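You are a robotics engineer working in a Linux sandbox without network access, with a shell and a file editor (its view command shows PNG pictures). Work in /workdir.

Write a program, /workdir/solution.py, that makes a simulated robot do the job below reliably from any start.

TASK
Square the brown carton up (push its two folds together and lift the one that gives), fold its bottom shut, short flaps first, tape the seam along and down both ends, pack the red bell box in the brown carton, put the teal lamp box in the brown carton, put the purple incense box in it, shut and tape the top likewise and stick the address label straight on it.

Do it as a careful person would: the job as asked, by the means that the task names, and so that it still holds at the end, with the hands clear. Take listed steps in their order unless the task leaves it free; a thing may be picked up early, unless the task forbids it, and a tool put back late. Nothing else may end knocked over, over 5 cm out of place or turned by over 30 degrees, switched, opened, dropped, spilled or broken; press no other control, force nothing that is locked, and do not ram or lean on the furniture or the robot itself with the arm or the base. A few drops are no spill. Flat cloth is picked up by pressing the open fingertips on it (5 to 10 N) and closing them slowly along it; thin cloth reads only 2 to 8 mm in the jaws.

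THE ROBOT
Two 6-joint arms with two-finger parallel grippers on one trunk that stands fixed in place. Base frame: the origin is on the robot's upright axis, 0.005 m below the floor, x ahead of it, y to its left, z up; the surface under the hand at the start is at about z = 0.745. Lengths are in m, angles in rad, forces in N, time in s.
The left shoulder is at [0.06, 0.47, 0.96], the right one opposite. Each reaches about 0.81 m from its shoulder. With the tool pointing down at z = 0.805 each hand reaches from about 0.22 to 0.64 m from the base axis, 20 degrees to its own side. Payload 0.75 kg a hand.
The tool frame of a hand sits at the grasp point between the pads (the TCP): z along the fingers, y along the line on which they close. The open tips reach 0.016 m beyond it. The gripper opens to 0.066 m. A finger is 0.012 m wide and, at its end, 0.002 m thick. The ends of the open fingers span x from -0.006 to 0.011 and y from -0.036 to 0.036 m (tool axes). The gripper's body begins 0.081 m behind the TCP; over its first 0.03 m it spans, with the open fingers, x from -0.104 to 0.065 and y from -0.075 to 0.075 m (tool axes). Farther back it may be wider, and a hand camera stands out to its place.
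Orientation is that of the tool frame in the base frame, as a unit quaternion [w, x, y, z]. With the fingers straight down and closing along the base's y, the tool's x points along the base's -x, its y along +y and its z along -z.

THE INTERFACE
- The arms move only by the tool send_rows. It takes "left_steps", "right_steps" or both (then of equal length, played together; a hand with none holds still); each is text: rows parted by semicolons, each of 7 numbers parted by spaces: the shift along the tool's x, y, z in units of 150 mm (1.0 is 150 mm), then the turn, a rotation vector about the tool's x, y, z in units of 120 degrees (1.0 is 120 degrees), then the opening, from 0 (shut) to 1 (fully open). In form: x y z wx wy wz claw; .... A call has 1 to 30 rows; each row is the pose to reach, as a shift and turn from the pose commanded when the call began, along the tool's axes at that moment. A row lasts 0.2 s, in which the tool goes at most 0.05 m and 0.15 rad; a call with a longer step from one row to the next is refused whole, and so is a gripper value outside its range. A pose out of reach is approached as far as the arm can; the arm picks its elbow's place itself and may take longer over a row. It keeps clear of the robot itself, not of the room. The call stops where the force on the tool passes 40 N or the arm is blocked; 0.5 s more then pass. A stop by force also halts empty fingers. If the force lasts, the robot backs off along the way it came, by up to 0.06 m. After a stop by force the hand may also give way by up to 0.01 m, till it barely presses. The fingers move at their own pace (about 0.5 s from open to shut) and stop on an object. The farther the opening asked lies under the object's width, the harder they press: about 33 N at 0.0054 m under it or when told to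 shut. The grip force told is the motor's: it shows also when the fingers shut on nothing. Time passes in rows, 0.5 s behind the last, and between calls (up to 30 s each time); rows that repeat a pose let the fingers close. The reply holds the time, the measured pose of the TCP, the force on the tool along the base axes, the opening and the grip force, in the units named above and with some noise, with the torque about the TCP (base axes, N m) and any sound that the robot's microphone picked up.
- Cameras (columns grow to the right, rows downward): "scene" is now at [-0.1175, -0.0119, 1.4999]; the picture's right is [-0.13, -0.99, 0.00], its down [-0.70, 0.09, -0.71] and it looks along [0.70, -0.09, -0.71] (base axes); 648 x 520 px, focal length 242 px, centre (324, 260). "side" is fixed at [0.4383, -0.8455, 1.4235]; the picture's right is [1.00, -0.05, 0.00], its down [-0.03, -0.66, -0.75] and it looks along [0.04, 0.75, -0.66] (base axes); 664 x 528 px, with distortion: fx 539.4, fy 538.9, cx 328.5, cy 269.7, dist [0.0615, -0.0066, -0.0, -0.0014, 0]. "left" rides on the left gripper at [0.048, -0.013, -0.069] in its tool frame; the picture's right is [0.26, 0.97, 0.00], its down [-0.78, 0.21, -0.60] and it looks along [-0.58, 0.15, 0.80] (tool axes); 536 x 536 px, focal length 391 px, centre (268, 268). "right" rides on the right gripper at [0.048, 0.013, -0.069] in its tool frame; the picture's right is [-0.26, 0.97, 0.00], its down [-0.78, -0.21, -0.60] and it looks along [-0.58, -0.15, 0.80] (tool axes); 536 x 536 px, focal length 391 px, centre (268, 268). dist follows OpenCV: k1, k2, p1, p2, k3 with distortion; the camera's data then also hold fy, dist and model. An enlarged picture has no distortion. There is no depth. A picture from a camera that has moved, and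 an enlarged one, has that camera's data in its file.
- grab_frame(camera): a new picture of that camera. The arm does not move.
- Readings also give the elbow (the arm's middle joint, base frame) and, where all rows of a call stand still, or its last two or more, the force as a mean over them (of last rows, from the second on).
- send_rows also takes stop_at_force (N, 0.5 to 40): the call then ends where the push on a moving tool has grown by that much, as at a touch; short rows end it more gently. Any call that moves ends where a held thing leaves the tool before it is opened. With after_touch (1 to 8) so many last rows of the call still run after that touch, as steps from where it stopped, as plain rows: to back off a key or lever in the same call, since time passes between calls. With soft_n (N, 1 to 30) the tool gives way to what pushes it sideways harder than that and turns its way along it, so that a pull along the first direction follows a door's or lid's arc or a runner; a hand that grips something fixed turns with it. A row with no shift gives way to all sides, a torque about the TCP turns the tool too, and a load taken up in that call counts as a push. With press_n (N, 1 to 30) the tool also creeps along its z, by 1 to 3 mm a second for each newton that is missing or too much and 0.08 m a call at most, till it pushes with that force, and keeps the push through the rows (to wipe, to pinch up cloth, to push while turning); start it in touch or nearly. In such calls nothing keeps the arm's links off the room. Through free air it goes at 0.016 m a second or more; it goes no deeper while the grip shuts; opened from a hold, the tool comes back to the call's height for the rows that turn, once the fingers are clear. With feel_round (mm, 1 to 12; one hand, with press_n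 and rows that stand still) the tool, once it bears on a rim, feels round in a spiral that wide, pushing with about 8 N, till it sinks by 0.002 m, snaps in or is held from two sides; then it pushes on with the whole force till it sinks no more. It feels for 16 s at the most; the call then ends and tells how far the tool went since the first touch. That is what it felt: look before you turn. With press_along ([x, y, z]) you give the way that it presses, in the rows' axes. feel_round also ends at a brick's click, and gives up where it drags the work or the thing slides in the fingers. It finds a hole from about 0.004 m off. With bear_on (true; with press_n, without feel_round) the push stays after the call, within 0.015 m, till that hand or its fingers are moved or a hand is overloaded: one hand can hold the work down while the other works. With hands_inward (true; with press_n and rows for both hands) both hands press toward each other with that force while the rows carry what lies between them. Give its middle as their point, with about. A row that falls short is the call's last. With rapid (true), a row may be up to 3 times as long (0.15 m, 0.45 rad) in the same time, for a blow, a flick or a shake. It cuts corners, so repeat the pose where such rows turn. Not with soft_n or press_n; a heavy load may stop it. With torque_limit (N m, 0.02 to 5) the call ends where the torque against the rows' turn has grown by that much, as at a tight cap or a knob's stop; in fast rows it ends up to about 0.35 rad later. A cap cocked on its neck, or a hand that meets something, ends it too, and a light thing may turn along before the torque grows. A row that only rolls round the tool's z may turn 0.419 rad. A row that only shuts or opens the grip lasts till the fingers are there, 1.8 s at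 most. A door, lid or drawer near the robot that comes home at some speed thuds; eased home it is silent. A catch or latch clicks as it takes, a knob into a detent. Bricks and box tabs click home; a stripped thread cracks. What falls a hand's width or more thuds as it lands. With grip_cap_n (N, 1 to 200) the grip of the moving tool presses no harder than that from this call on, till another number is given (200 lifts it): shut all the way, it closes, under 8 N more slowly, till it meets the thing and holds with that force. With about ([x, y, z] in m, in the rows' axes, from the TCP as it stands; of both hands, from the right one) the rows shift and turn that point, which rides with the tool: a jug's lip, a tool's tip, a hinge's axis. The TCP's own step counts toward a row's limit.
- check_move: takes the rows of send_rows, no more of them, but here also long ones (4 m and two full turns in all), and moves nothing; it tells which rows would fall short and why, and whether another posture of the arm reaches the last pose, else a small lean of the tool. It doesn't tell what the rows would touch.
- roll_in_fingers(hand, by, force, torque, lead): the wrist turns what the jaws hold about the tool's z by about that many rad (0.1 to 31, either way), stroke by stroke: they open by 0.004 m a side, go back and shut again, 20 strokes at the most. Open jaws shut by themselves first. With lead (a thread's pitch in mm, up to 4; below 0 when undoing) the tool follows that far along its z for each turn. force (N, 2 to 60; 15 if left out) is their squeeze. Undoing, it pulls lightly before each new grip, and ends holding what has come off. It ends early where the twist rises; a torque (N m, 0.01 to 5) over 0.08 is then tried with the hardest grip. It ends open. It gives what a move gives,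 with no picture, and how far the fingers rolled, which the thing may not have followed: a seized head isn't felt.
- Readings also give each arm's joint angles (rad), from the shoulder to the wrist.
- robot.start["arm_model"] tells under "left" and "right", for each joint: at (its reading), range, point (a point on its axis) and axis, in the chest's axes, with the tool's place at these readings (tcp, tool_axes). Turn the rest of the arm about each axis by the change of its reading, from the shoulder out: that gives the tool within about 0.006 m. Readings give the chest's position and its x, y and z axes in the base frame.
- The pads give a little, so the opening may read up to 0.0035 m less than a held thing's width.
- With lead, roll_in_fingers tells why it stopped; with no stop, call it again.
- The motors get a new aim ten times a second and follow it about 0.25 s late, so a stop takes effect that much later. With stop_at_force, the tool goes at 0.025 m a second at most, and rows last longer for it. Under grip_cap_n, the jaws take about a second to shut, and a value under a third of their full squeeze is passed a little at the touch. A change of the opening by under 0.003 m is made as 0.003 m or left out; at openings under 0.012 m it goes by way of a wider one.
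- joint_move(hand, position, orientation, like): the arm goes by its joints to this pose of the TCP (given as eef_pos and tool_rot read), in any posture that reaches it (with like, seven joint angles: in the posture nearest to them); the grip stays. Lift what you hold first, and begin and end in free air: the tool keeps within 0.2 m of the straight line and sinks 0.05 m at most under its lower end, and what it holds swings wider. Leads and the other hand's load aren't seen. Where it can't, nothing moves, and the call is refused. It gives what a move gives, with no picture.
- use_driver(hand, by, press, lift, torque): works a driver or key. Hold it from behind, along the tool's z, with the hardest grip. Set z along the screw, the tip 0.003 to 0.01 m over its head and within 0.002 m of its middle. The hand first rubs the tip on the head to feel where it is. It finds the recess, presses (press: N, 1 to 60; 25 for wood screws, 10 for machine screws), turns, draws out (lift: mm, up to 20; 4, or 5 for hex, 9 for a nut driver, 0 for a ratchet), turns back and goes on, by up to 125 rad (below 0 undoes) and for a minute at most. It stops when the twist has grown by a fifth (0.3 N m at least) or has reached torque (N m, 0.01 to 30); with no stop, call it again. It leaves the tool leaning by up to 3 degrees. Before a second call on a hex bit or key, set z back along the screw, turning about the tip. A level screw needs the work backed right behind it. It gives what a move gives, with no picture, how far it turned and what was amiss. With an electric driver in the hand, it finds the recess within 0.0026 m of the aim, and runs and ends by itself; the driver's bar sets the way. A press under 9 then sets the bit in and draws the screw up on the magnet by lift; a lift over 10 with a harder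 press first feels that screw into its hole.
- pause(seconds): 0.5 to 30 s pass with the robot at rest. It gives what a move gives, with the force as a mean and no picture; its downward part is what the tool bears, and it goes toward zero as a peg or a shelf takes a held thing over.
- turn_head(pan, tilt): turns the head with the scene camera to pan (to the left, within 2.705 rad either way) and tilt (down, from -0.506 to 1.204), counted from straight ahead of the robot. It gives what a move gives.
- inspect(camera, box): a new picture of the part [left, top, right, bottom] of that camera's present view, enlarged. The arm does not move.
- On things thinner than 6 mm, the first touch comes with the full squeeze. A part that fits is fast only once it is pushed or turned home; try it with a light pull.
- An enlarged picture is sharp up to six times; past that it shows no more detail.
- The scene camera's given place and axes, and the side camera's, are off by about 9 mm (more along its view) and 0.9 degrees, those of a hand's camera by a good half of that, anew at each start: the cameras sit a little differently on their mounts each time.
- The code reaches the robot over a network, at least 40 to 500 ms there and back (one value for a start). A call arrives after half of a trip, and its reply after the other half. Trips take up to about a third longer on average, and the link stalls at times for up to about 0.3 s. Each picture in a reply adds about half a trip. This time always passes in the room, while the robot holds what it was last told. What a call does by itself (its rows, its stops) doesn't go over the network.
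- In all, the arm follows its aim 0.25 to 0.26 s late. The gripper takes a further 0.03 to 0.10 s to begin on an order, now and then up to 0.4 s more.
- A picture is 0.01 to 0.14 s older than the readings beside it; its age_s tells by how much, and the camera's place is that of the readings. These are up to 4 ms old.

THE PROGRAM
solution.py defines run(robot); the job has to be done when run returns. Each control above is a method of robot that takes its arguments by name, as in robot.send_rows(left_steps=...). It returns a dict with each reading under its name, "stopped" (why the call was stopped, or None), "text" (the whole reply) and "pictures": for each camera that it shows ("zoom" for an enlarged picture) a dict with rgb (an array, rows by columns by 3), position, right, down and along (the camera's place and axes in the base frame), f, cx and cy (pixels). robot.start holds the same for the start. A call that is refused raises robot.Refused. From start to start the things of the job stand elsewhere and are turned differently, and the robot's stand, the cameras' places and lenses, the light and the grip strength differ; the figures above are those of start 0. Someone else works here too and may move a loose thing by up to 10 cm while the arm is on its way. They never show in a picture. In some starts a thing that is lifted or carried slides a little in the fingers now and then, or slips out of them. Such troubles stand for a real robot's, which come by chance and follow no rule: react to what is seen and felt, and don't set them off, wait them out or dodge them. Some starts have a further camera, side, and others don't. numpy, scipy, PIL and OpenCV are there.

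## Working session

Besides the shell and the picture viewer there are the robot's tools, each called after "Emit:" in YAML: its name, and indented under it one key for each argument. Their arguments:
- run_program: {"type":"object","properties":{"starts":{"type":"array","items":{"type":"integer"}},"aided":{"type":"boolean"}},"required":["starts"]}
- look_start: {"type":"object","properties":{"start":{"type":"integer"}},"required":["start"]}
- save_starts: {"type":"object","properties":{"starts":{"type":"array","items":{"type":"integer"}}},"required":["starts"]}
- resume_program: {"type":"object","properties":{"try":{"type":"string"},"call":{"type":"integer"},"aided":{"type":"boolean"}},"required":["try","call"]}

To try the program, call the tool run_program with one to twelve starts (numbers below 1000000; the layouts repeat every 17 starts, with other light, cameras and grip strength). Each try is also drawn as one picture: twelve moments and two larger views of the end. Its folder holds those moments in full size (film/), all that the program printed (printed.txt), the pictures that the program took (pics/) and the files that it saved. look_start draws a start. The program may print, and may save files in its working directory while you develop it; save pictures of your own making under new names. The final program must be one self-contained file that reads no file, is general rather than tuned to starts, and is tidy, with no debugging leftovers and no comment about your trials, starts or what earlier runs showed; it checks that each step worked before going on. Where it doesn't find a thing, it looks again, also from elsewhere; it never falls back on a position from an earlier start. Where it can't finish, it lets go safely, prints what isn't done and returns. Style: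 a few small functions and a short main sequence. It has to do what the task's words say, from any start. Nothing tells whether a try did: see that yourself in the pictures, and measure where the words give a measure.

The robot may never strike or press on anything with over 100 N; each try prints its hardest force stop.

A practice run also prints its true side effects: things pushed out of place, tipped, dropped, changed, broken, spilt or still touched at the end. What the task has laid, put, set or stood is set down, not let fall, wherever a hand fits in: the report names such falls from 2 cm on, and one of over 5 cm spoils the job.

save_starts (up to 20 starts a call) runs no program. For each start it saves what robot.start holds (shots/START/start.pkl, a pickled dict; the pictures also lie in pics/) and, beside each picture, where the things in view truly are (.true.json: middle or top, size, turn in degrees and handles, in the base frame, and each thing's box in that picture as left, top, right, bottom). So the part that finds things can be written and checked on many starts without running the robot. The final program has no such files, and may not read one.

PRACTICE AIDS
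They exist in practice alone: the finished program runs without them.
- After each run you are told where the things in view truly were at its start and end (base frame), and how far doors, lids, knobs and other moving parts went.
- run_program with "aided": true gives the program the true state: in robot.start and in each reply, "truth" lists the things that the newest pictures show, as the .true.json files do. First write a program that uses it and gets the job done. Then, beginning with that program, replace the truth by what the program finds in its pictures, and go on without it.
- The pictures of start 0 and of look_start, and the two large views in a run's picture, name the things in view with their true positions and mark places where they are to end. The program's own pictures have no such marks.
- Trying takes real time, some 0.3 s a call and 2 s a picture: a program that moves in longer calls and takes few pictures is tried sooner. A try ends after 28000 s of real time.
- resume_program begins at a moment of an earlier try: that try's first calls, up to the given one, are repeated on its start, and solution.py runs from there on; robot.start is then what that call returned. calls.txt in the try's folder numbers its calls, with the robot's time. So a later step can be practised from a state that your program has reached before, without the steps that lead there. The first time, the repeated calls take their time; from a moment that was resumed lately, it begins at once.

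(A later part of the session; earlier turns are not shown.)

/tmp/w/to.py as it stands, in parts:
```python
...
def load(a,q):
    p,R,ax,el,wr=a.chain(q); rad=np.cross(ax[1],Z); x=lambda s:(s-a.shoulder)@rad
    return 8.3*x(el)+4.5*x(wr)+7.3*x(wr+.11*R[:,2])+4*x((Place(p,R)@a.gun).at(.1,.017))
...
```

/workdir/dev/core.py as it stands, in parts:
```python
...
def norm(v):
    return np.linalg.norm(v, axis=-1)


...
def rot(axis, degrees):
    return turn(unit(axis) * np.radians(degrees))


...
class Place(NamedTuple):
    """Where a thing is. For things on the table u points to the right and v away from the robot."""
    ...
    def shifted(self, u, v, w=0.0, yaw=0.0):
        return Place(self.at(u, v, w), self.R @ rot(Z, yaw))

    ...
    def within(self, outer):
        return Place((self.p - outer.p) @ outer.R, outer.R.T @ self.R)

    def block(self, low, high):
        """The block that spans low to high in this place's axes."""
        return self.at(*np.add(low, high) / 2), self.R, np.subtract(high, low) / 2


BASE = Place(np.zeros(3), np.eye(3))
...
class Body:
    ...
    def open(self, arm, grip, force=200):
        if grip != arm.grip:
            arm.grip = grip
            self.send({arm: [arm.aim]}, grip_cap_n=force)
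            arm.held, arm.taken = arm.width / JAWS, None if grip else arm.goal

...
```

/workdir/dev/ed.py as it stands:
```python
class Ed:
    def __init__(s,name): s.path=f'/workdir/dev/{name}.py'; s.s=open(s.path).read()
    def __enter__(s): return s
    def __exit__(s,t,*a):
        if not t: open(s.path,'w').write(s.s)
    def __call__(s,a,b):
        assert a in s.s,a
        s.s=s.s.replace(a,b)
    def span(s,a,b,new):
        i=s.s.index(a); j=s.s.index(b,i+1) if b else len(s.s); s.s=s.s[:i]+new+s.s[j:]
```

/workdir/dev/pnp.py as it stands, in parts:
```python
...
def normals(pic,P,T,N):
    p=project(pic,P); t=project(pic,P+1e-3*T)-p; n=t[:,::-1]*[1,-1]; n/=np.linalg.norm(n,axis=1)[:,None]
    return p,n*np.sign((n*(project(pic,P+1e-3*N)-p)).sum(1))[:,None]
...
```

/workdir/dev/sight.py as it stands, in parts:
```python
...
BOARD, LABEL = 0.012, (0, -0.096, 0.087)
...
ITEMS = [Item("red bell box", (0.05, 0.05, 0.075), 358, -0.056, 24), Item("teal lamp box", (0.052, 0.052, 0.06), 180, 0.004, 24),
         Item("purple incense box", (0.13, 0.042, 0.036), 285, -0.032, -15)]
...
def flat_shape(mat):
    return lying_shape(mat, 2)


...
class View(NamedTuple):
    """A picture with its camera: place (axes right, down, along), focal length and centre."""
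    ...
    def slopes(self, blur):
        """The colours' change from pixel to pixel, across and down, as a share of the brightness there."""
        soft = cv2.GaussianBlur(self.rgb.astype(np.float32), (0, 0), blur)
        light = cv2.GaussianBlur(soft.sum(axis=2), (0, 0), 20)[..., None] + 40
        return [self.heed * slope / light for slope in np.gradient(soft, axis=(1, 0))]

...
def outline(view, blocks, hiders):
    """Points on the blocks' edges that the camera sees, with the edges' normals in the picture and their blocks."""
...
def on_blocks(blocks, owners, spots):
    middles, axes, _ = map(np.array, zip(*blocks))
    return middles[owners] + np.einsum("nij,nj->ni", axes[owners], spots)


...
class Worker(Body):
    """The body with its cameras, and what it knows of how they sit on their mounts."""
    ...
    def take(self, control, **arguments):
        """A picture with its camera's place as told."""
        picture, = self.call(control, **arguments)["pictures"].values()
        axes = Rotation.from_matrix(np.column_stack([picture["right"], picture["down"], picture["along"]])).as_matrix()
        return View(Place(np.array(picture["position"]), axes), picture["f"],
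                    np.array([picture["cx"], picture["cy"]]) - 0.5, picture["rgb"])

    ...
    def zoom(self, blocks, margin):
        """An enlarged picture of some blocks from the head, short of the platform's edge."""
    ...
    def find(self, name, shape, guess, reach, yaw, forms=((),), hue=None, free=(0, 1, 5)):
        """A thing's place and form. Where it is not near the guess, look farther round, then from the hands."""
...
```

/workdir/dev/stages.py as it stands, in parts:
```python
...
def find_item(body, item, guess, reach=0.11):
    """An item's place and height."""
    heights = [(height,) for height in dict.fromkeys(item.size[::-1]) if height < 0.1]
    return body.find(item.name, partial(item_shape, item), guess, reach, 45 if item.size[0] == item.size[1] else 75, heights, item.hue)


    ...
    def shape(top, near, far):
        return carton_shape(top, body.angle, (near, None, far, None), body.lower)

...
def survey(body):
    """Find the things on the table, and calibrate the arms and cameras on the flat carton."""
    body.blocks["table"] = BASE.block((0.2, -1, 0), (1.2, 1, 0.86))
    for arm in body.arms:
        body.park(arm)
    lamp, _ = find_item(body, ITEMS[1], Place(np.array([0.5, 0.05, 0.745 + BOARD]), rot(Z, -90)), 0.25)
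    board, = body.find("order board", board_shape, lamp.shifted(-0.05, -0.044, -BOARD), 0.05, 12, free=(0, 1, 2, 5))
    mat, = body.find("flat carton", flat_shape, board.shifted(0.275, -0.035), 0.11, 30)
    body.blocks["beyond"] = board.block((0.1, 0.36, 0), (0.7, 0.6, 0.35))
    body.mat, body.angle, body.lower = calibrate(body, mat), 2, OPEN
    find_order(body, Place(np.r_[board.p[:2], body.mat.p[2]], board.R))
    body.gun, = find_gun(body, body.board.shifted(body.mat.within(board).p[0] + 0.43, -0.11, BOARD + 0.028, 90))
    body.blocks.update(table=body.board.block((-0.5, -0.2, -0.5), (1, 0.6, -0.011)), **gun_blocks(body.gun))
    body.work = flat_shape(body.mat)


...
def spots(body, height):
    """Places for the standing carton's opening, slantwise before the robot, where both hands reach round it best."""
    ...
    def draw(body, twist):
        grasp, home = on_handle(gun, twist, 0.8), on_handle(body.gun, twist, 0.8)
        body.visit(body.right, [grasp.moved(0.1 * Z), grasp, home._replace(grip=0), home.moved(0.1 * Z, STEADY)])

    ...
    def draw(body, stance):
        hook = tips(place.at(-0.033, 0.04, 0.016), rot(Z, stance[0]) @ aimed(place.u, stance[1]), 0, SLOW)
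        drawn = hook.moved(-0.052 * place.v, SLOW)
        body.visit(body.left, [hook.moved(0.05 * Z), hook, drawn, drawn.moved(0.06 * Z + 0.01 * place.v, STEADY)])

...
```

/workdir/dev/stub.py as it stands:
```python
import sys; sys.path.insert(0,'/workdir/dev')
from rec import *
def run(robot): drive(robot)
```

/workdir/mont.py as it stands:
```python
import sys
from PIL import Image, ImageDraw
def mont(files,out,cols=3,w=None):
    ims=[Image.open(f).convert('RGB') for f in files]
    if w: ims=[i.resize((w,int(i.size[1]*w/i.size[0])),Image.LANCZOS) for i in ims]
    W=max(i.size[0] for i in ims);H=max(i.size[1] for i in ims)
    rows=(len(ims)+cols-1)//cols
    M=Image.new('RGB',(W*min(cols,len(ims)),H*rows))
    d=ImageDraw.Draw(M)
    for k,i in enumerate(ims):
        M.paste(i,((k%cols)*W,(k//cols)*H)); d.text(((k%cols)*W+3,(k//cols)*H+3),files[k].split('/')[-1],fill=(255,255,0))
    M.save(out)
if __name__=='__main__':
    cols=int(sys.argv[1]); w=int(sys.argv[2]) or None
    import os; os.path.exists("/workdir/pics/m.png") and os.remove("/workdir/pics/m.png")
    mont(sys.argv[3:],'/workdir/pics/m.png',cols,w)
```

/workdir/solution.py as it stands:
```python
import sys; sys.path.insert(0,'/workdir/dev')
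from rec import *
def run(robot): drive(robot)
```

```bash
cd /workdir && cat /tmp/w/sv.sh /tmp/w/sv.py; cat dev/rec.py; ls runs | tail -20; ls runs/106_start67 runs/106_start67/pics; cat runs/106_start67/printed.txt
```

```text
#!/bin/bash
cd /workdir; export OMP_NUM_THREADS=1; echo "$@" | tr ' ' '\n' | xargs -P2 -n1 python3 /tmp/w/sv.py
for r in "$@"; do echo -n "## ${r:4} "; grep -v "^==" /tmp/w/sv/$r/log.txt | sed 's/  */ /g; s/moved\[[^]]*\] -\?[0-9]*//; s/^\[[0-9]*\] //; s/ box//; s/ 0.0[0-9]* err/ /; s/order //; s/ bell//; s/ lamp//; s/ incense//; s/ carton//; s/tape //; s/err//' | grep -v gauge | sed 's/  */ /g' | cut -c1-40 | tr '\n' '|'; echo; done
import sys,os; sys.path.insert(0,'/workdir/dev')
RUN=sys.argv[1]; d=f"/tmp/w/sv/{RUN}"; os.system(f'rm -rf {d}; mkdir -p {d}'); os.chdir(d)
from rec import *
T=Tape(RUN); ends=[int(l[1:l.index(']')]) for l in open(f'/workdir/runs/{RUN}/log.txt') if ' moved[' in l]
fd=Worker.find
def find(b,*a,**k):
    out=fd(b,*a,**k); T.i=ends.pop(0); return out
Worker.find=find; Body.check=lambda s,h,t: h or log('   CHECK',t)
t=time.time(); b=drive(T,0)
"""Record / replay robot replies, stage-wise resume (practice only)."""
import pickle,os,time,copy,traceback,glob,sys
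import numpy as np
from stages import *
import sight,stages,core
Arm.taken=None; Arm.squeeze=30
np.set_printoptions(precision=4, suppress=True, linewidth=200)
def log(*a):
    with open('log.txt','a') as f: print(*a,file=f)
class Rec:
    def __init__(s,robot,n=0):
        s.robot,s.start,s.Refused,s.n,s.truth=robot,robot.start,robot.Refused,n,{}; s.f=open('replies.pkl','wb'); s.keep('start',{},s.start)
    def keep(s,name,k,r):
        if s.f: pickle.dump((name,k,r),s.f); s.f.flush()
        s.time=r.get('time_s',getattr(s,'time',0))
        for t in r.get('truth') or []: s.truth[t['name']]=dict(t,n=s.n)
    time=0
    def __getattr__(s,name):
        if name.startswith('_'): raise AttributeError(name)
        def f(**k):
            try: r=getattr(s.robot,name)(**k)
            except s.Refused as e: log(f'[{s.n}] REFUSED',name,e); raise
            s.n+=1; s.keep(name,k,r)
            extra=[l for l in r['text'].split('\n') if not l.startswith(('left_','right_','chest','head pan','time_s','left joints allow','right joints allow','taken','stops so far','stopped in')) and 'of its own' not in l]
            if extra and all('heard: rip' in x and 'snap' not in x for x in extra) and not r['stopped']: extra=[]
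            if extra or r['stopped']: log(f'[{s.n}] {where()}:',r['stopped'] or '',*extra)
            if 'left_eef_pos' in r:
                with open('trace.txt','a') as g: print(s.n,round(s.time),where(),*[f"| {a[0]} F{np.round(r[a+'_wrist_force']).astype(int)} w{r[a+'_width']*1000:.0f}" for a in ('left','right')],s.parts(),file=g)
            return r
        return f
    def parts(s):
        c=s.truth.get('brown carton')
        return (f"{c['centre']} y{c['yaw']} t{c['tilt']} " if c and c['n']==s.n else '')+' '.join(''.join(w[0] for w in k.split()[2:])+f"={t['now']:.0f}" for k,t in sorted(s.truth.items()) if 'now' in t and t['n']==s.n and abs(t['now'])>1.5 and k[13:] not in('back wall','right wall'))
def where():
    return '/'.join(f'{x.name}:{x.lineno}' for x in [x for x in traceback.extract_stack() if 'stages' in x.filename and x.name[0]!='<'][-1:])
class Tape:
    Refused=KeyError
    def __init__(s,run):
        s.all=[]; f=open(f'/workdir/runs/{run}/replies.pkl','rb')
        try:
            while 1: s.all.append(pickle.load(f))
        except EOFError: pass
        s.start=s.all[0][2]; s.i=0
    def __getattr__(s,name):
        if name.startswith('_'): raise AttributeError(name)
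        def f(**k):
            pic=lambda n:n in('inspect','grab_frame')
            if pic(name):
                s.i+=1
                while not pic(s.all[s.i][0]): s.i+=1
                return s.all[s.i][2]
            while s.i+1<len(s.all) and not pic(s.all[s.i+1][0]): s.i+=1
            return next(r for n,_,r in s.all[s.i::-1] if not pic(n))
        return f
def az(P): return np.degrees(np.arctan2(P.R[1,0],P.R[0,0]))
def draw(view,blocks,hiders,name,edges=None):
    im=np.ascontiguousarray(view.rgb[...,::-1]); o,sp,n=outline(view,blocks,hiders)
    for p in view.pixels(on_blocks(blocks,o,sp)): cv2.circle(im,tuple((p*16).astype(int).tolist()),10,(255,0,0),-1,cv2.LINE_AA,4)
    os.makedirs(os.path.dirname(name),exist_ok=True); cv2.imwrite(name,im)
def instrument(R):
    rf,fd,ch=Worker.fit,Worker.find,Body.choose; last={}
    def refine(b,view,shape,*a,**k):
        out=rf(b,view,shape,*a,**k); last['s']=last.get('s',[])+[round(float(out[1]),2)]
        if len(a)>3 or k: draw(view,shape(*out[0]),[],f'p/{R.n:03d}.png')
        return out
    def find(b,name,shape,guess,*a,**k):
        if not b.robot: return fd(b,name,shape,guess,*a,**k)
        last['s']=[]
        try: out=fd(b,name,shape,guess,*a,**k)
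        except Failed: log(f'[{R.n}] NOT FOUND',name,last['s']); raise
        P=out[0]; d=P.within(guess); t=R.truth.get({'tape gun':'red tape gun','tape gun in the hand':'red tape gun'}.get(name,'brown carton' if 'carton' in name else name)); err=''
        if t and t['n']>=R.n-2:
            G=getattr(b,'gauge',BASE); c=G.at(*np.ravel(t.get('handles') or t['centre'])); e=P.p-c
            if 'standing' in name:
                far=WIDE*rot(Z,out[1] if len(out)<3 else b.angle)@X+[0,CARD/2,0]; e=min((P.at(*s*far[:2],-HALF)-c for s in(1,-1)),key=norm)
            err=f"err{(e*1000).round().astype(int)[:3 if 'hand' in name or 'standing' in name else 2]} {(az(P)-az(G)-t['yaw']+45)%90-45:.0f}"
        log(f'[{R.n}] {name}',last['s'],f'moved{(d.p*1000).round().astype(int)[:2]} {az(d):.0f}',*[round(float(x),3 if x<1 else 1) for x in out[1:]],err,R.parts().split(' t')[-1] if 'carton' in name else '')
        return out
    def choose(b,step,options,*a):
        t=time.process_time(); o=ch(b,step,options,*a)
        if b.robot:
            P=o if isinstance(o,Place) else None
            log('   chose',getattr(step,'func',step).__name__,(P.within(b.board).p[:2].round(2),round(az(P.within(b.board))),'az',round(az(P))) if P else [x for x in o if not isinstance(x,Place)] if isinstance(o,tuple) else o,'room',round(1000*b.rehearse(step,o)),f'cpu {time.process_time()-t:.0f}')
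        return o
    def calibrate(b,mat):
        M=sight.calibrate(b,mat); c=R.truth.get('brown carton')
        if c:
            w=R.truth.get('brown carton right wall'); d=np.subtract(w['centre'],c['centre']) if w else rot(Z,c['yaw'])@X
            b.gauge=M@BASE.within(Place(np.r_[c['centre'][:2],M.p[2]],rot(Z,np.degrees(np.arctan2(d[1],d[0]))))); log('   gauge',((M.p-c['centre']+.00175*Z)*1000).round(1),round(az(b.gauge),2),(1000*b.left.stand).round(),(1000*b.right.stand).round())
        return M
    rl=stages.roll
    def roll(b,*rows,**k):
        n=rl(b,*rows,**k)
        if b.robot and (n or len(rows[-1])>4 or rows[-1][3]==.002): log(f'[{R.n}] rips',n,gun_truth(b,R))
        return n
    stages.roll=roll
    al=Body.allow
    def allow(b,arm,p,Rr,q):
        if b.robot and arm.room(p,Rr,q)<0.0:
            r=arm.reach(p,Rr); m=q-arm.offsets; j=np.minimum(m-LOWEST,HIGHEST-m).min(0)
            d={'far':FARTHEST-.01*arm.weight-r.max(),'near':r.min()-NEAREST,f'q{j.argmin()}':0.1*j.min()-0.003,'jerk':0.1*(0.9-np.abs(np.diff(q,axis=0,prepend=q[:1])).max())}
            log('   TIGHT',where(),arm.name,*[f'{k} {1000*v:.0f}' for k,v in d.items() if v<0])
        al(b,arm,p,Rr,q)
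    Body.allow=allow
    Worker.fit,Worker.find,Body.choose,stages.calibrate=refine,find,choose,calibrate
STEPS=['survey','square','set_square','fold_flaps','take_gun','lay_tape','return_gun','turn_upright','pack','fold_flaps','take_gun','lay_tape','return_gun','stick_label']
def state_file(robot):
    t=robot.start.get('time_s',1e9); s=os.getcwd().split('_')[-1]
    if t<1: return None
    return min(sorted(glob.glob(f'/workdir/runs/*_{s}/state_*_t*.pkl'))[::-1],key=lambda f:abs(float(f[:-4].split('_t')[-1])-t))
def drive(robot,last=99):
    resume=state_file(robot)
    if resume: log('resume',resume[14:],robot.start.get('time_s'))
    if resume:
        k,n,state=pickle.load(open(resume,'rb')); R=Rec(robot,n); instrument(R)
        b=Worker.__new__(Worker); b.angle=2; b.__dict__.update(state); b.robot=R; b.blocks.update(gun_blocks(b.gun) if 'gun' in b.blocks and 'roll' not in b.blocks else {})
    else: k=0; R=Rec(robot); instrument(R); b=Worker(R)
    for i in range(k,min(last+1,len(STEPS))):
        pickle.dump((i,R.n,{a:v for a,v in b.__dict__.items() if a!='robot'}),open(f'state_{i}_{R.n}_t{R.time:.1f}.pkl','wb'))
        log(f'== {i} {STEPS[i]} call {R.n} t={R.time:.0f}')
        try: getattr(stages,STEPS[i])(b)
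        except Exception as e:
            log('FAILED',repr(e),' < '.join(f'{x.name}:{x.lineno}' for x in traceback.extract_tb(e.__traceback__)[::-1] if 'rec.py' not in x.filename),R.parts()); break
        b.wait(0.5)
    else: pickle.dump((i+1,R.n,{a:v for a,v in b.__dict__.items() if a!='robot'}),open(f'state_{i+1}_{R.n}_t{R.time:.1f}.pkl','wb')); log(f'== end call {R.n} t={R.time:.0f}')
    return b
def restore(robot):
    k,n,state=pickle.load(open(state_file(robot),'rb')); R=Rec(robot,n); instrument(R)
    b=Worker.__new__(Worker); b.__dict__.update(state); b.robot=R; return b,R
def gun_truth(b,R):
    """true roller place/swing in the carton's axes, and what the arm believes"""
    t=R.truth['red tape gun']; G,top=b.gauge,b.top; h=(G.at(*t['handles'][0])-top.p)@top.R; d=(G.at(*t['centre'])-top.p)@top.R-h; a=np.arctan2(d[0],-d[2])-np.arctan2(17,93.5)
    q=h+.234*np.array([np.sin(a),0,-np.cos(a)])-.033*np.array([np.cos(a),0,np.sin(a)]); q[1]+=2.5*(d[1]-.0005)
    P=(b.right.pose@b.right.gun); g=P.shifted(*ROLLER).within(top); f=lambda x:','.join(str(round(1000*y)) for y in x)
    return f"fk {f(g.p)} {np.degrees(np.arctan2(g.u[0],-g.u[2])):.0f} true {f(q)} {np.degrees(a):.0f} dh {f(h-P.within(top).p)} F{f(b.right.force/1000)}"
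def at(robot,run,k,n):
    """worker with the state of step k, the arms as they are now"""
    _,_,st=pickle.load(open(glob.glob(f'/workdir/runs/{run}/state_{k}_*')[0],'rb')); R=Rec(robot,n); instrument(R)
    b=Worker.__new__(Worker); b.__dict__.update(st); b.robot=R
    for a in b.arms: a.read(robot.start); a.grip=min(1,a.width/JAWS); a.halt(); b.settle(a)
    return b,R
103_start60
103_start61
103_start62
104_start57
105_start57
106_start63
106_start64
106_start65
106_start66
106_start67
106_start68
106_start69
106_start70
106_start71
106_start72
106_start73
106_start74
107_start65
107_start67
107_start72
runs/106_start67:
calls.txt
film
film.png
pics
printed.txt
solution.py

runs/106_start67/pics:
000_left.json
000_left.png
000_right.json
000_right.png
000_scene.json
000_scene.png
000_side.json
000_side.png
004_scene.json
004_scene.png
005_left.json
005_left.png
006_right.json
006_right.png
012_zoom.json
012_zoom.png
013_zoom.json
013_zoom.png
015_zoom.json
015_zoom.png
016_zoom.json
016_zoom.png
021_right.json
021_right.png
030_left.json
030_left.png
Stopped: the flat carton is not to be seen. Not done: find the things, open the carton, square it up, shut and tape its bottom, turn it over, pack the three boxes, shut and tape its top, stick the label on.
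```

```bash
cd /workdir && sed -n 288,396p dev/stages.py; python3 mont.py 3 520 runs/106_start67/pics/{004_scene,013_zoom,015_zoom,016_zoom,021_right,030_left}.png
```

```text
                     for angle, radius, gap, pitch in [(0, 0.075, 0.03, 40), (0, 0.068, 0.004, 40), (20, 0.068, 0.004, 45),
                                                       (45, 0.066, 0.004, 50), (70, 0.062, 0.004, 55), (98, 0.052, 0.004, 60)]]
        body.enter(arm, ways[arm])
    body.move(ways)
    body.wait(5)
    aside = tips(top.at(-0.077, -0.04, -0.008), aimed(top.u, 47), 0, SLOW, -4 * Z)
    body.go(body.left, body.left.goal.moved(0.045 * Z - 0.02 * top.u, SLOW), aside.moved(0.045 * Z - 0.018 * top.u, STEADY), aside)
    body.go(body.right, body.right.goal.moved(0.05 * Z + 0.02 * top.u, STEADY))


def overbend(body, top):
    """Squeeze the right short flap against its wall, so that it springs back no farther than level."""
    arm, astride = body.right, tips(top.at(0.1125, 0.035, -0.039), rot(top.u, 20) @ frame(-Z, -top.u), 0.8, SLOW)
    body.go(arm, astride.moved(0.1 * Z), astride)
    body.open(arm, 0.36)
    body.wait(10)
    body.go(arm, astride.moved(0.09 * Z, SLOW), astride.moved(0.13 * Z + 0.08 * top.u))


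def fold_long(body, top, arm, pitch, angle):
    """Pinch the near (left hand) or far (right hand) long flap by its end and fold it."""
    def on_flap(angle, grip, out=0.099):
        fold = rot(-arm.side * top.u, angle)
        return tips(top.at(-arm.side * out, -arm.side * SIDE) + fold @ (0.06 * Z), fold @ aimed(arm.side * top.u, pitch), grip, SLOW)

    body.visit(arm, [on_flap(0, 0.5, 0.15), on_flap(0, 0.5), *[on_flap(part, 0) for part in np.linspace(0, angle, 5)]])
    body.check(arm.width > 0.0012, "a long flap is not in the hand")
    return on_flap


def askew(arm, wrist):
    """A place's u, turned out of line with the forearm if need be, since a straight wrist cannot be steered."""
    bend = np.degrees(np.cross(unit((wrist.p - arm.shoulder) * [1, 1, 0]), wrist.u)[2])
    return rot(Z, np.copysign(max(0, 9 - abs(bend)), bend)) @ wrist.u


def hold_shut(body):
    """The open left hand comes down with one finger on each long flap, and again if it has shifted the carton."""
    def at_far_wall(top, gap):
        return tips(top.at(-0.07, SIDE + 0.004 + gap, -0.014), aimed(rot(Z, -12) @ top.u, 45), 0, SLOW)

    for _ in range(4):
        top = find_folding(body, body.top)
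        if top.shifted(-END, 0).within(body.spot).p[1] > 0.015:
            push_home(body, body.left, at_far_wall)
            top = find_folding(body, body.spot)
        along = askew(body.left, top.shifted(-0.26, 0))
        ways = [tips(top.at(-0.065, v, height), aimed(along, pitch), 1, pace, -force * Z) for v, height, pitch, pace, force in
                [(-0.004, 0.08, 30, SLOW, 0), (-0.002, 0.04, 30, 0.003, 5), (0, 0.006, 24, 0.002, 10)]]
        body.visit(body.left, ways)
        if body.left.lag[2] < 0.004:
            return find_standing(body, top, FOLDED)
        body.go(body.left, ways[0])
    raise Failed("the flaps do not lie flat")


def fold_flaps(body):
    """Fold the short flaps. Then crease the long ones in turn, each hand steadying the carton for the other, and hold them shut."""
    left, right = body.arms
    fold_short(body, body.top)
    overbend(body, body.top)
    top = find_standing(body, body.top, (0, None, 0, None))
    on_far = body.best(lambda body, pitch: fold_long(body, top, body.right, pitch, 80), (34, 28, 40, 45))
    body.work = carton_shape(top, 90, (0, 90, 80, 90), body.lower)
    body.go(left, left.goal.moved(0.04 * Z - 0.06 * top.u, STEADY))
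    on_near = fold_long(body, top, left, 20, 36)
    body.together([(on_near(36, 0), on_far(45, 0)), (on_near(73, 0), on_far(45, 0))])
    body.wait(15)
    body.together([(on_near(43, 0), on_far(47, 0)), (on_near(43, 0.4, 0.15), on_far(47, 0.4, 0.16))])
    hold_shut(body)


# ---------------------------------------------------------------- tape

WALL, TWISTS = END + ROLLER_RADIUS, (0, 6, -6, 12, -12)
GUN_BALLS = np.array([[-0.045, 0, 0, 0.02], [0.02, 0, 0, 0.02], [0.17, -0.015, 0, 0.034], [0.21, -0.02, 0, 0.034]]
                     + [[*ROLL + 0.022 * rot(Z, angle) @ X, 0.032] for angle in range(0, 360, 60)])


def carry(arm, gun):
    """Note how the gun sits in the tool's axes."""
    arm.gun, arm.weight = gun, 4.0
    arm.load = np.column_stack([gun.p + GUN_BALLS[:, :3] @ gun.R.T, GUN_BALLS[:, 3]])


def held_gun(droop):
    R = rot(Y, -droop) @ np.diag([1.0, -1, -1])
    return Place(np.array([0.003, 0, 0.013]) - R @ [0.038, 0, -0.013], R)


def slid(arm):
    """How far the gun has slid forward in the jaws."""
    return 0.038 - (np.array([0.003, 0, 0.013]) - arm.gun.p) @ arm.gun.u


def on_handle(gun, twist, grip):
    return tips(gun.at(0.038, 0, -0.018), rot(Z, twist) @ aimed(-gun.u, 90), grip, SLOW)


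def lift_gun(body):
    def lift(body, gun, twist):
        arm, grasp = body.right, on_handle(gun, twist, 0.8)
        body.enter(arm, [grasp.moved(0.06 * Z), grasp])
        body.forget("gun", "roll")
        body.go(arm, grasp, grasp._replace(grip=0))
        carry(arm, held_gun(0))
        body.go(arm, arm.goal.moved(0.06 * Z, SLOW), arm.goal.moved(0.2 * Z, STEADY))
        carry(arm, held_gun(25))
```

View /workdir/pics/m.png

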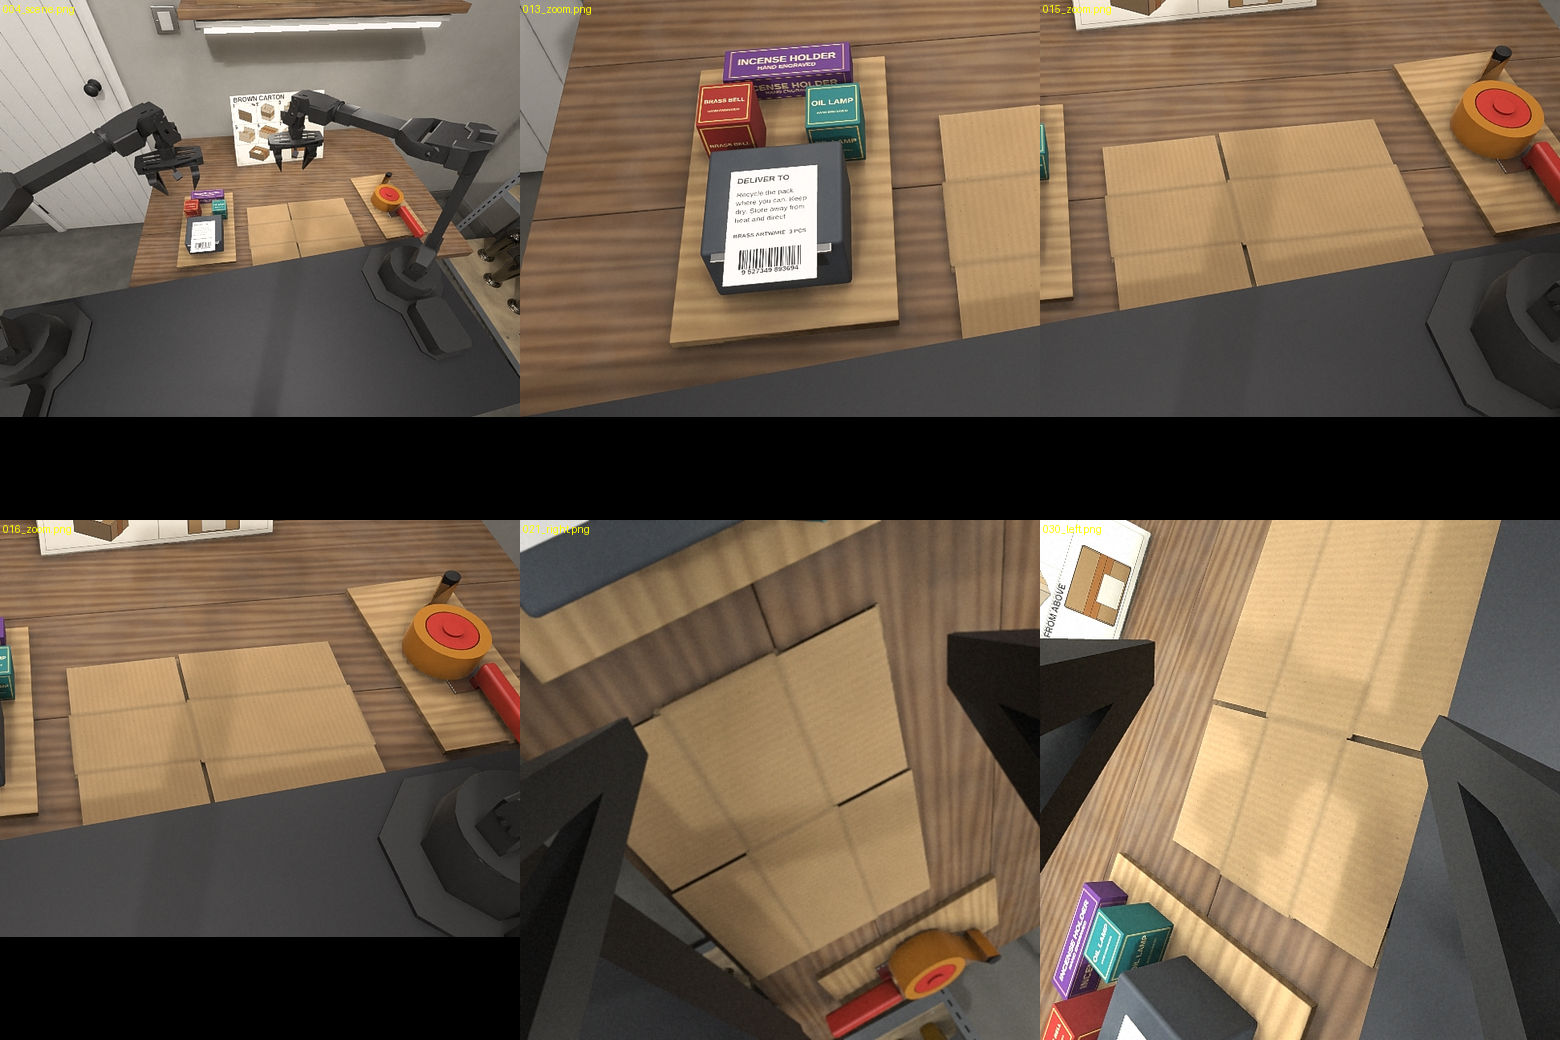

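```bash
cd /workdir && sed -n 1,60p dev/core.py | head -70; grep -n "platform" dev/core.py; for r in runs/10[0-7]_start* ; do echo -n "$r $(ls $r/pics | grep zoom.png | head -4 | tr '\n' ' ')"; echo; done | head -70
```

```text
import copy
import itertools
import re
from contextlib import suppress
from functools import partial
from typing import NamedTuple

import cv2
import numpy as np
from scipy.optimize import least_squares
from scipy.spatial.transform import Rotation

X, Y, Z = np.eye(3)


class Failed(Exception):
    """A step of the job could not be done."""


# ---------------------------------------------------------------- geometry

def norm(v):
    return np.linalg.norm(v, axis=-1)


def unit(v):
    return np.asarray(v, float) / norm(v)[..., None]


def turn(vector):
    vector = np.array(vector, float)
    return Rotation.from_rotvec(vector.reshape(-1, 3)).as_matrix().reshape(*vector.shape, 3)


def rot(axis, degrees):
    return turn(unit(axis) * np.radians(degrees))


def rotvec(R):
    return Rotation.from_matrix(R).as_rotvec()


def frame(z, y):
    """Tool axes with the fingers along z that close along y."""
    z = unit(z)
    y = unit(y - z * (y @ z))
    return np.column_stack([np.cross(y, z), y, z])


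def aimed(direction, pitch):
    """Tool axes that point along a level direction, pitch degrees downward, with level jaws."""
    side = np.cross(Z, direction)
    return rot(side, pitch) @ frame(direction, side)


class Place(NamedTuple):
    """Where a thing is. For things on the table u points to the right and v away from the robot."""
    p: np.ndarray
    R: np.ndarray
    u = property(lambda self: self.R[:, 0])
271:        self.blocks = {"platform": BASE.block((-0.5, -0.6, 0), (0.175, 0.6, 0.833)),
runs/100_start41 
runs/101_start41 
runs/102_start41 310_zoom.png 311_zoom.png 
runs/103_start51 013_zoom.png 014_zoom.png 015_zoom.png 017_zoom.png 
runs/103_start52 012_zoom.png 013_zoom.png 014_zoom.png 015_zoom.png 
runs/103_start53 013_zoom.png 014_zoom.png 015_zoom.png 016_zoom.png 
runs/103_start54 013_zoom.png 014_zoom.png 015_zoom.png 017_zoom.png 
runs/103_start55 012_zoom.png 013_zoom.png 015_zoom.png 016_zoom.png 
runs/103_start56 012_zoom.png 013_zoom.png 014_zoom.png 015_zoom.png 
runs/103_start57 013_zoom.png 014_zoom.png 015_zoom.png 016_zoom.png 
runs/103_start58 013_zoom.png 014_zoom.png 016_zoom.png 017_zoom.png 
runs/103_start59 012_zoom.png 013_zoom.png 014_zoom.png 015_zoom.png 
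runs/103_start60 013_zoom.png 014_zoom.png 015_zoom.png 017_zoom.png 
runs/103_start61 013_zoom.png 014_zoom.png 015_zoom.png 016_zoom.png 
runs/103_start62 012_zoom.png 013_zoom.png 014_zoom.png 015_zoom.png 
runs/104_start57 538_zoom.png 539_zoom.png 
runs/105_start57 530_zoom.png 536_zoom.png 542_zoom.png 547_zoom.png 
runs/106_start63 012_zoom.png 013_zoom.png 015_zoom.png 016_zoom.png 
runs/106_start64 012_zoom.png 013_zoom.png 015_zoom.png 016_zoom.png 
runs/106_start65 012_zoom.png 013_zoom.png 015_zoom.png 016_zoom.png 
runs/106_start66 012_zoom.png 013_zoom.png 015_zoom.png 016_zoom.png 
runs/106_start67 012_zoom.png 013_zoom.png 015_zoom.png 016_zoom.png 
runs/106_start68 013_zoom.png 014_zoom.png 015_zoom.png 016_zoom.png 
runs/106_start69 012_zoom.png 013_zoom.png 015_zoom.png 016_zoom.png 
runs/106_start70 013_zoom.png 014_zoom.png 015_zoom.png 016_zoom.png 
runs/106_start71 012_zoom.png 013_zoom.png 014_zoom.png 015_zoom.png 
runs/106_start72 013_zoom.png 014_zoom.png 015_zoom.png 017_zoom.png 
runs/106_start73 013_zoom.png 014_zoom.png 015_zoom.png 016_zoom.png 
runs/106_start74 012_zoom.png 013_zoom.png 015_zoom.png 016_zoom.png 
runs/107_start65 012_zoom.png 013_zoom.png 015_zoom.png 016_zoom.png 
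runs/107_start67 012_zoom.png 013_zoom.png 015_zoom.png 016_zoom.png 
runs/107_start72 013_zoom.png 014_zoom.png 016_zoom.png 017_zoom.png ls: cannot access 'runs/100_start41/pics': No such file or directory
ls: cannot access 'runs/101_start41/pics': No such file or directory
```

```bash
cd /workdir && cat runs/106_start67/pics/015_zoom.json | head -40 | tr -d '\n '; echo; cat > /tmp/w/fl.py <<'EOF'
import sys,os,json,glob,pickle; sys.path.insert(0,'/workdir/dev')
from stages import *
import sight
def pic(f):
    j=json.load(open(f[:-4]+'.json')); rgb=cv2.imread(f)[...,::-1].copy()
    axes = Rotation.from_matrix(np.column_stack([j["right"], j["down"], j["along"]])).as_matrix()
    return View(Place(np.array(j["position"]), axes), j["f"], np.array([j["cx"], j["cy"]]) - 0.5, rgb)
def body(run):
    b=Worker.__new__(Worker); b.robot=1; b.mounts={c:np.zeros(6) for c in('scene','left','right')}
    Worker.arms=property(lambda s:[]); b.blocks={"platform": BASE.block((-0.5, -0.6, 0), (0.175, 0.6, 0.833))}
    b.wide=pic(sorted(glob.glob(run+'/pics/*scene.png'))[1]); zs=sorted(glob.glob(run+'/pics/*zoom.png'))
    b.take=lambda *a,**k: pic(zs.pop(0)); return b
if __name__=='__main__':
    out={}
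    for run in sys.argv[1:]:
      try:
        b=body(run)
        lamp, _ = find_item(b, ITEMS[1], Place(np.array([0.5, 0.05, 0.745 + BOARD]), rot(Z, -90)), 0.25)
        board, = b.find("order board", board_shape, lamp.shifted(-0.05, -0.044, -BOARD), 0.05, 12, free=(0, 1, 2, 5))
        g=board.shifted(0.275, -0.035); out[run]=(b.zoom(flat_shape(g),0.077),g)
      except Exception as e: print(run,repr(e))
    pickle.dump(out,open('/tmp/w/fl.pkl','wb'))
EOF
time python3 /tmp/w/fl.py runs/103_start* runs/106_start* runs/107_start*
```

```text
{"position":[-0.1253,-0.0166,1.4899],"right":[-0.1988,-0.98,0.0],"down":[-0.7688,0.1559,-0.6202],"along":[0.6079,-0.1233,-0.7844],"f":833.3,"cx":124.4,"cy":185.5,"age_s":0.035}
runs/103_start51 AttributeError("'Worker' object has no attribute 'right'")
runs/103_start52 AttributeError("'Worker' object has no attribute 'right'")
runs/103_start53 AttributeError("'Worker' object has no attribute 'right'")
runs/103_start54 AttributeError("'Worker' object has no attribute 'right'")
runs/103_start55 AttributeError("'Worker' object has no attribute 'right'")
runs/103_start56 AttributeError("'Worker' object has no attribute 'right'")
runs/103_start57 AttributeError("'Worker' object has no attribute 'right'")
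runs/103_start58 AttributeError("'Worker' object has no attribute 'right'")
runs/103_start59 AttributeError("'Worker' object has no attribute 'right'")
runs/103_start60 AttributeError("'Worker' object has no attribute 'right'")
runs/103_start61 AttributeError("'Worker' object has no attribute 'right'")
runs/103_start62 AttributeError("'Worker' object has no attribute 'right'")
runs/106_start63 AttributeError("'Worker' object has no attribute 'right'")
runs/106_start64 AttributeError("'Worker' object has no attribute 'right'")
runs/106_start65 AttributeError("'Worker' object has no attribute 'right'")
runs/106_start66 AttributeError("'Worker' object has no attribute 'right'")
runs/106_start67 AttributeError("'Worker' object has no attribute 'right'")
runs/106_start68 AttributeError("'Worker' object has no attribute 'right'")
runs/106_start69 AttributeError("'Worker' object has no attribute 'right'")
runs/106_start70 AttributeError("'Worker' object has no attribute 'right'")
runs/106_start71 AttributeError("'Worker' object has no attribute 'right'")
runs/106_start72 AttributeError("'Worker' object has no attribute 'right'")
runs/106_start73 AttributeError("'Worker' object has no attribute 'right'")
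runs/106_start74 AttributeError("'Worker' object has no attribute 'right'")
runs/107_start65 AttributeError("'Worker' object has no attribute 'right'")
runs/107_start67 AttributeError("'Worker' object has no attribute 'right'")
runs/107_start72 AttributeError("'Worker' object has no attribute 'right'")
real	0m0.626s
user	0m0.732s
sys	0m0.037s
```

```bash
cd /workdir && sed -i 's/b.robot=1;/b.robot=1; b.left=b.right=None;/' /tmp/w/fl.py && time python3 /tmp/w/fl.py runs/103_start* runs/106_start* runs/107_start*
cat > /tmp/w/fl2.py <<'EOF'
import sys,pickle; sys.path.insert(0,'/workdir/dev')
from stages import *
def scores(view, shape, guess, reach, yaw, neutral, gain):
    scale = view.scale(guess.p)
    across, down = view.slopes(max(1.0, 0.0012 * scale))
    spread = np.ones((1 + 2 * round(0.0015 * scale),) * 2)
    planes = np.array([cv2.dilate(np.tanh(norm(across * np.cos(a) + down * np.sin(a)) * scale / gain), spread) for a in np.arange(8) * np.pi / 8])
    m=view.heed[...,0]
    if neutral=='mean': planes=planes-m*planes[:,m].mean(axis=1)[:,None,None]
    elif neutral=='local': planes=m*np.array([p-cv2.GaussianBlur(p,(0,0),0.015*scale) for p in planes])
    else: planes=planes-m*neutral
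    planes=np.pad(planes,((0,0),(1,1),(1,1)))
    steps = np.arange(-reach, reach + 0.002, 0.004)
    shifts = np.array([(u, v, 0) for u in steps for v in steps])
    blocks = shape(guess); owners, spots, normals = outline(view, blocks, [])
    some = slice(None, None, 1 + len(spots) // 250)
    points = (on_blocks(blocks, owners[some], spots[some]) - guess.p) @ guess.R
    angles = np.arctan2(normals[some, 1], normals[some, 0]); out=[]
    T=np.linspace(-yaw, yaw, 3 + 2 * int(2.5 * yaw * norm(points).max()))
    for turned in T:
        pixels = view.pixels(guess.p + (points @ rot(Z, turned).T + shifts[:, None]) @ guess.R.T)
        columns, rows = np.clip(pixels + 1.5, 0, np.array(planes.shape[:0:-1]) - 1).astype(int).T
        out.append(planes[np.round((angles - np.radians(turned)) * 8 / np.pi).astype(int)[:, None] % 8, rows, columns].mean(axis=0))
    out=np.array(out); i,j=np.unravel_index(out.argmax(),out.shape)
    far=norm(shifts-shifts[j])>0.03
    return f"{shifts[j][0]*1000:4.0f},{shifts[j][1]*1000:4.0f},{T[i]:3.0f} {out.max():.2f}/{out[:,far].max():.2f}"
for run,(view,g) in pickle.load(open('/tmp/w/fl.pkl','rb')).items():
    print(run[5:],*[scores(view,flat_shape,g,0.11,30,n,k) for n,k in[(0,30),(0.5,30),('mean',30),('local',30)]],sep=' | ')
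EOF
time python3 /tmp/w/fl2.py
```

```text
103_start51 |  -10,  18,  1 0.90/0.67 |  -10,  18,  1 0.40/0.17 |  -10,  18,  1 0.55/0.31 |  -10,  18,  1 0.47/0.29
103_start52 |   10,  -2, -1 0.95/0.62 |   10,  -2, -1 0.45/0.12 |   10,  -2, -1 0.61/0.28 |   10,  -2, -1 0.52/0.24
103_start53 |    2,  14, -5 0.97/0.63 |    2,  14, -5 0.47/0.13 |    2,  14, -5 0.61/0.27 |    2,  14, -5 0.53/0.25
103_start54 |   -6,  14, 11 0.96/0.69 |   -6,  14, 11 0.46/0.19 |   -6,  14, 11 0.62/0.34 |   -6,  14, 11 0.52/0.30
103_start55 |   14,  -2,  6 0.96/0.61 |   14,  -2,  6 0.46/0.11 |   14,  -2,  6 0.58/0.24 |   14,  -2,  6 0.51/0.24
103_start56 |  -26,  26,  8 0.96/0.62 |  -26,  26,  8 0.46/0.12 |  -26,  26,  8 0.61/0.27 |  -26,  26,  8 0.52/0.23
103_start57 |  -34,  -6,  2 0.96/0.65 |  -34,  -6,  2 0.46/0.16 |  -34,  -6,  2 0.62/0.30 |  -34,  -6,  2 0.53/0.27
103_start58 |  -26, -30,  1 0.94/0.68 |  -26, -30,  1 0.44/0.18 |  -26, -30,  1 0.59/0.33 |  -26, -30,  1 0.48/0.27
103_start59 |  -10,  10,  0 0.87/0.69 |  -10,  10,  0 0.37/0.19 |  -10,  10,  0 0.51/0.33 |  -10,  10,  0 0.43/0.30
103_start60 |    2, -42,  5 0.72/0.57 |    2, -42,  5 0.22/0.07 |    2, -42,  5 0.37/0.22 |    2, -42,  5 0.28/0.17
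103_start61 |    2, -18, 19 0.95/0.63 |    2, -18, 19 0.45/0.13 |    2, -18, 19 0.56/0.24 |    2, -18, 20 0.49/0.26
103_start62 |  -26,  14,-10 0.81/0.54 |  -26,  14,-10 0.39/0.08 |  -26,  14,-10 0.53/0.22 |  -26,  14,-10 0.45/0.20
106_start63 |   34,  14, 10 0.89/0.67 |   38,  14, 10 0.40/0.19 |   38,  14, 10 0.55/0.34 |   34,  14, 10 0.55/0.37
106_start64 |  -10,  34, -2 0.93/0.67 |  -10,  34, -2 0.43/0.17 |  -10,  34, -2 0.59/0.33 |  -10,  34, -2 0.51/0.29
106_start65 |  -10,  10,  0 0.78/0.57 |  -10,  10,  0 0.28/0.07 |  -10,  10,  0 0.43/0.22 |  -10,  10,  0 0.36/0.22
106_start66 |  -10,  14,  0 0.95/0.69 |  -10,  14,  0 0.45/0.19 |  -10,  14,  0 0.59/0.32 |  -10,  14,  0 0.52/0.30
106_start67 |  -58,  62,  0 0.46/0.45 |   -6, -26,  0 0.21/0.10 |   -6, -26,  0 0.31/0.21 |   -6, -26,  0 0.27/0.18
106_start68 |  -10,  18,  0 0.96/0.68 |  -10,  18,  0 0.46/0.18 |  -10,  18,  0 0.59/0.32 |  -10,  18,  0 0.53/0.30
106_start69 |   14,  -2,  0 0.91/0.68 |   14,  -2,  0 0.41/0.18 |   14,  -2,  0 0.56/0.32 |   14,  -2,  0 0.47/0.29
106_start70 |    2,  14, -5 0.94/0.62 |    2,  14, -5 0.44/0.12 |    2,  14, -5 0.60/0.28 |    2,  14, -5 0.52/0.25
106_start71 |   -6,  14, 11 0.97/0.70 |   -6,  14, 11 0.47/0.20 |   -6,  14, 11 0.61/0.33 |   -6,  14, 11 0.52/0.30
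106_start72 |   10,  -6,  6 0.92/0.59 |   10,  -6,  6 0.42/0.09 |   10,  -6,  6 0.60/0.27 |   10,  -6,  6 0.50/0.24
106_start73 |  -26,  26,  8 0.96/0.62 |  -26,  26,  8 0.46/0.12 |  -26,  26,  8 0.63/0.29 |  -26,  26,  8 0.54/0.25
106_start74 |  -34,  -6,  2 0.95/0.67 |  -34,  -6,  2 0.45/0.17 |  -34,  -6,  2 0.58/0.30 |  -34,  -6,  2 0.48/0.27
107_start65 |  -10,  10,  0 0.78/0.58 |  -10,  10,  0 0.28/0.08 |  -10,  10,  0 0.43/0.23 |  -10,  10,  0 0.36/0.22
107_start67 |  -58,  62,  0 0.46/0.45 |   -6, -26,  0 0.21/0.10 |   -6, -26,  0 0.31/0.21 |   -6, -26,  0 0.28/0.18
107_start72 |   10,  -6,  6 0.92/0.59 |   10,  -6,  6 0.42/0.09 |   10,  -6,  6 0.60/0.27 |   10,  -6,  6 0.50/0.24
real	1m26.067s
user	1m21.613s
sys	0m4.536s

real	3m26.227s
user	3m10.217s
sys	0m16.140s
```

```bash
cd /workdir && cat > /tmp/w/e5.py <<'EOF'
import sys; sys.path.insert(0,'/workdir/dev')
from ed import *
with Ed('sight') as e:
    e('''    """A picture with its camera: place (axes right, down, along), focal length and centre."""''','''    """A picture with its camera (axes right, down, along), and masks for the pixels that matter and that are hidden."""''')
    e('''    heed: np.ndarray = np.float32(1)
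''','''    heed: np.ndarray = np.float32(1)
    hidden: np.ndarray = np.False_
''')
    e('''[self.heed * slope / light for''','''[(self.heed * ~self.hidden)[..., None] * slope / light for''')
    e('''heed=self.heed * cv2.dilate(mask, np.ones((21, 21)))[..., None])''','''heed=cv2.dilate(mask, np.ones((21, 21))))''')
    e('''return self._replace(heed=side[..., None] > 0)''','''return self._replace(hidden=side <= 0)''')
    e('''    planes = np.array([np.pad(cv2.dilate(np.tanh(norm(across * np.cos(a) + down * np.sin(a)) * scale / 30), spread), 1)
                       for a in np.arange(8) * np.pi / 8])
''','''    planes = [cv2.dilate(np.tanh(norm(across * np.cos(a) + down * np.sin(a)) * scale / 30), spread) for a in np.arange(8) * np.pi / 8]
    planes = np.array([np.pad(plane + 0.45 * view.heed * view.hidden, 1) for plane in planes])
''')
EOF
python3 /tmp/w/e5.py && cat > /tmp/w/fl3.py <<'EOF'
import sys; sys.path.insert(0,'/tmp/w')
from fl import *
for run in sys.argv[1:]:
        b=body(run)
        lamp, _ = find_item(b, ITEMS[1], Place(np.array([0.5, 0.05, 0.745 + BOARD]), rot(Z, -90)), 0.25)
        board, = b.find("order board", board_shape, lamp.shifted(-0.05, -0.044, -BOARD), 0.05, 12, free=(0, 1, 2, 5))
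        g=board.shifted(0.275, -0.035); (P,),s,_=b.fit(b.zoom(flat_shape(g),0.077),flat_shape,g,.11,30,free=(0,1,5)); print(run,P.within(g).p.round(3),s)
EOF
python3 /tmp/w/fl3.py runs/106_start67 runs/107_start67 runs/103_start60 runs/103_start62; cp dev/stub.py solution.py
```

```text
runs/106_start67 [-0.004 -0.027  0.   ] 0.8881139001295268
runs/107_start67 [-0.004 -0.027  0.   ] 0.8831067051405896
runs/103_start60 [ 0.004 -0.042  0.   ] 0.5867966214906861
runs/103_start62 [-0.024  0.013  0.   ] 0.766928022908407
```

```bash
cd /workdir && cat >> /tmp/w/fl3.py <<'EOF'
        import rec; v=pickle.load(open('/tmp/w/fl.pkl','rb'))[run][0]; v=View(*v[:4]); rec.draw(v,flat_shape(P),[],f'/tmp/w/p/{run[5:]}.png')
EOF
python3 /tmp/w/fl3.py runs/103_start60 runs/103_start62 runs/106_start65; python3 mont.py 3 600 /tmp/w/p/103_start60.png /tmp/w/p/103_start62.png /tmp/w/p/106_start65.png
```

```text
runs/103_start60 [ 0.004 -0.042  0.   ] 0.5867966214906861
runs/103_start62 [-0.024  0.013  0.   ] 0.766928022908407
runs/106_start65 [-0.008  0.011  0.   ] 0.583346092031843
```

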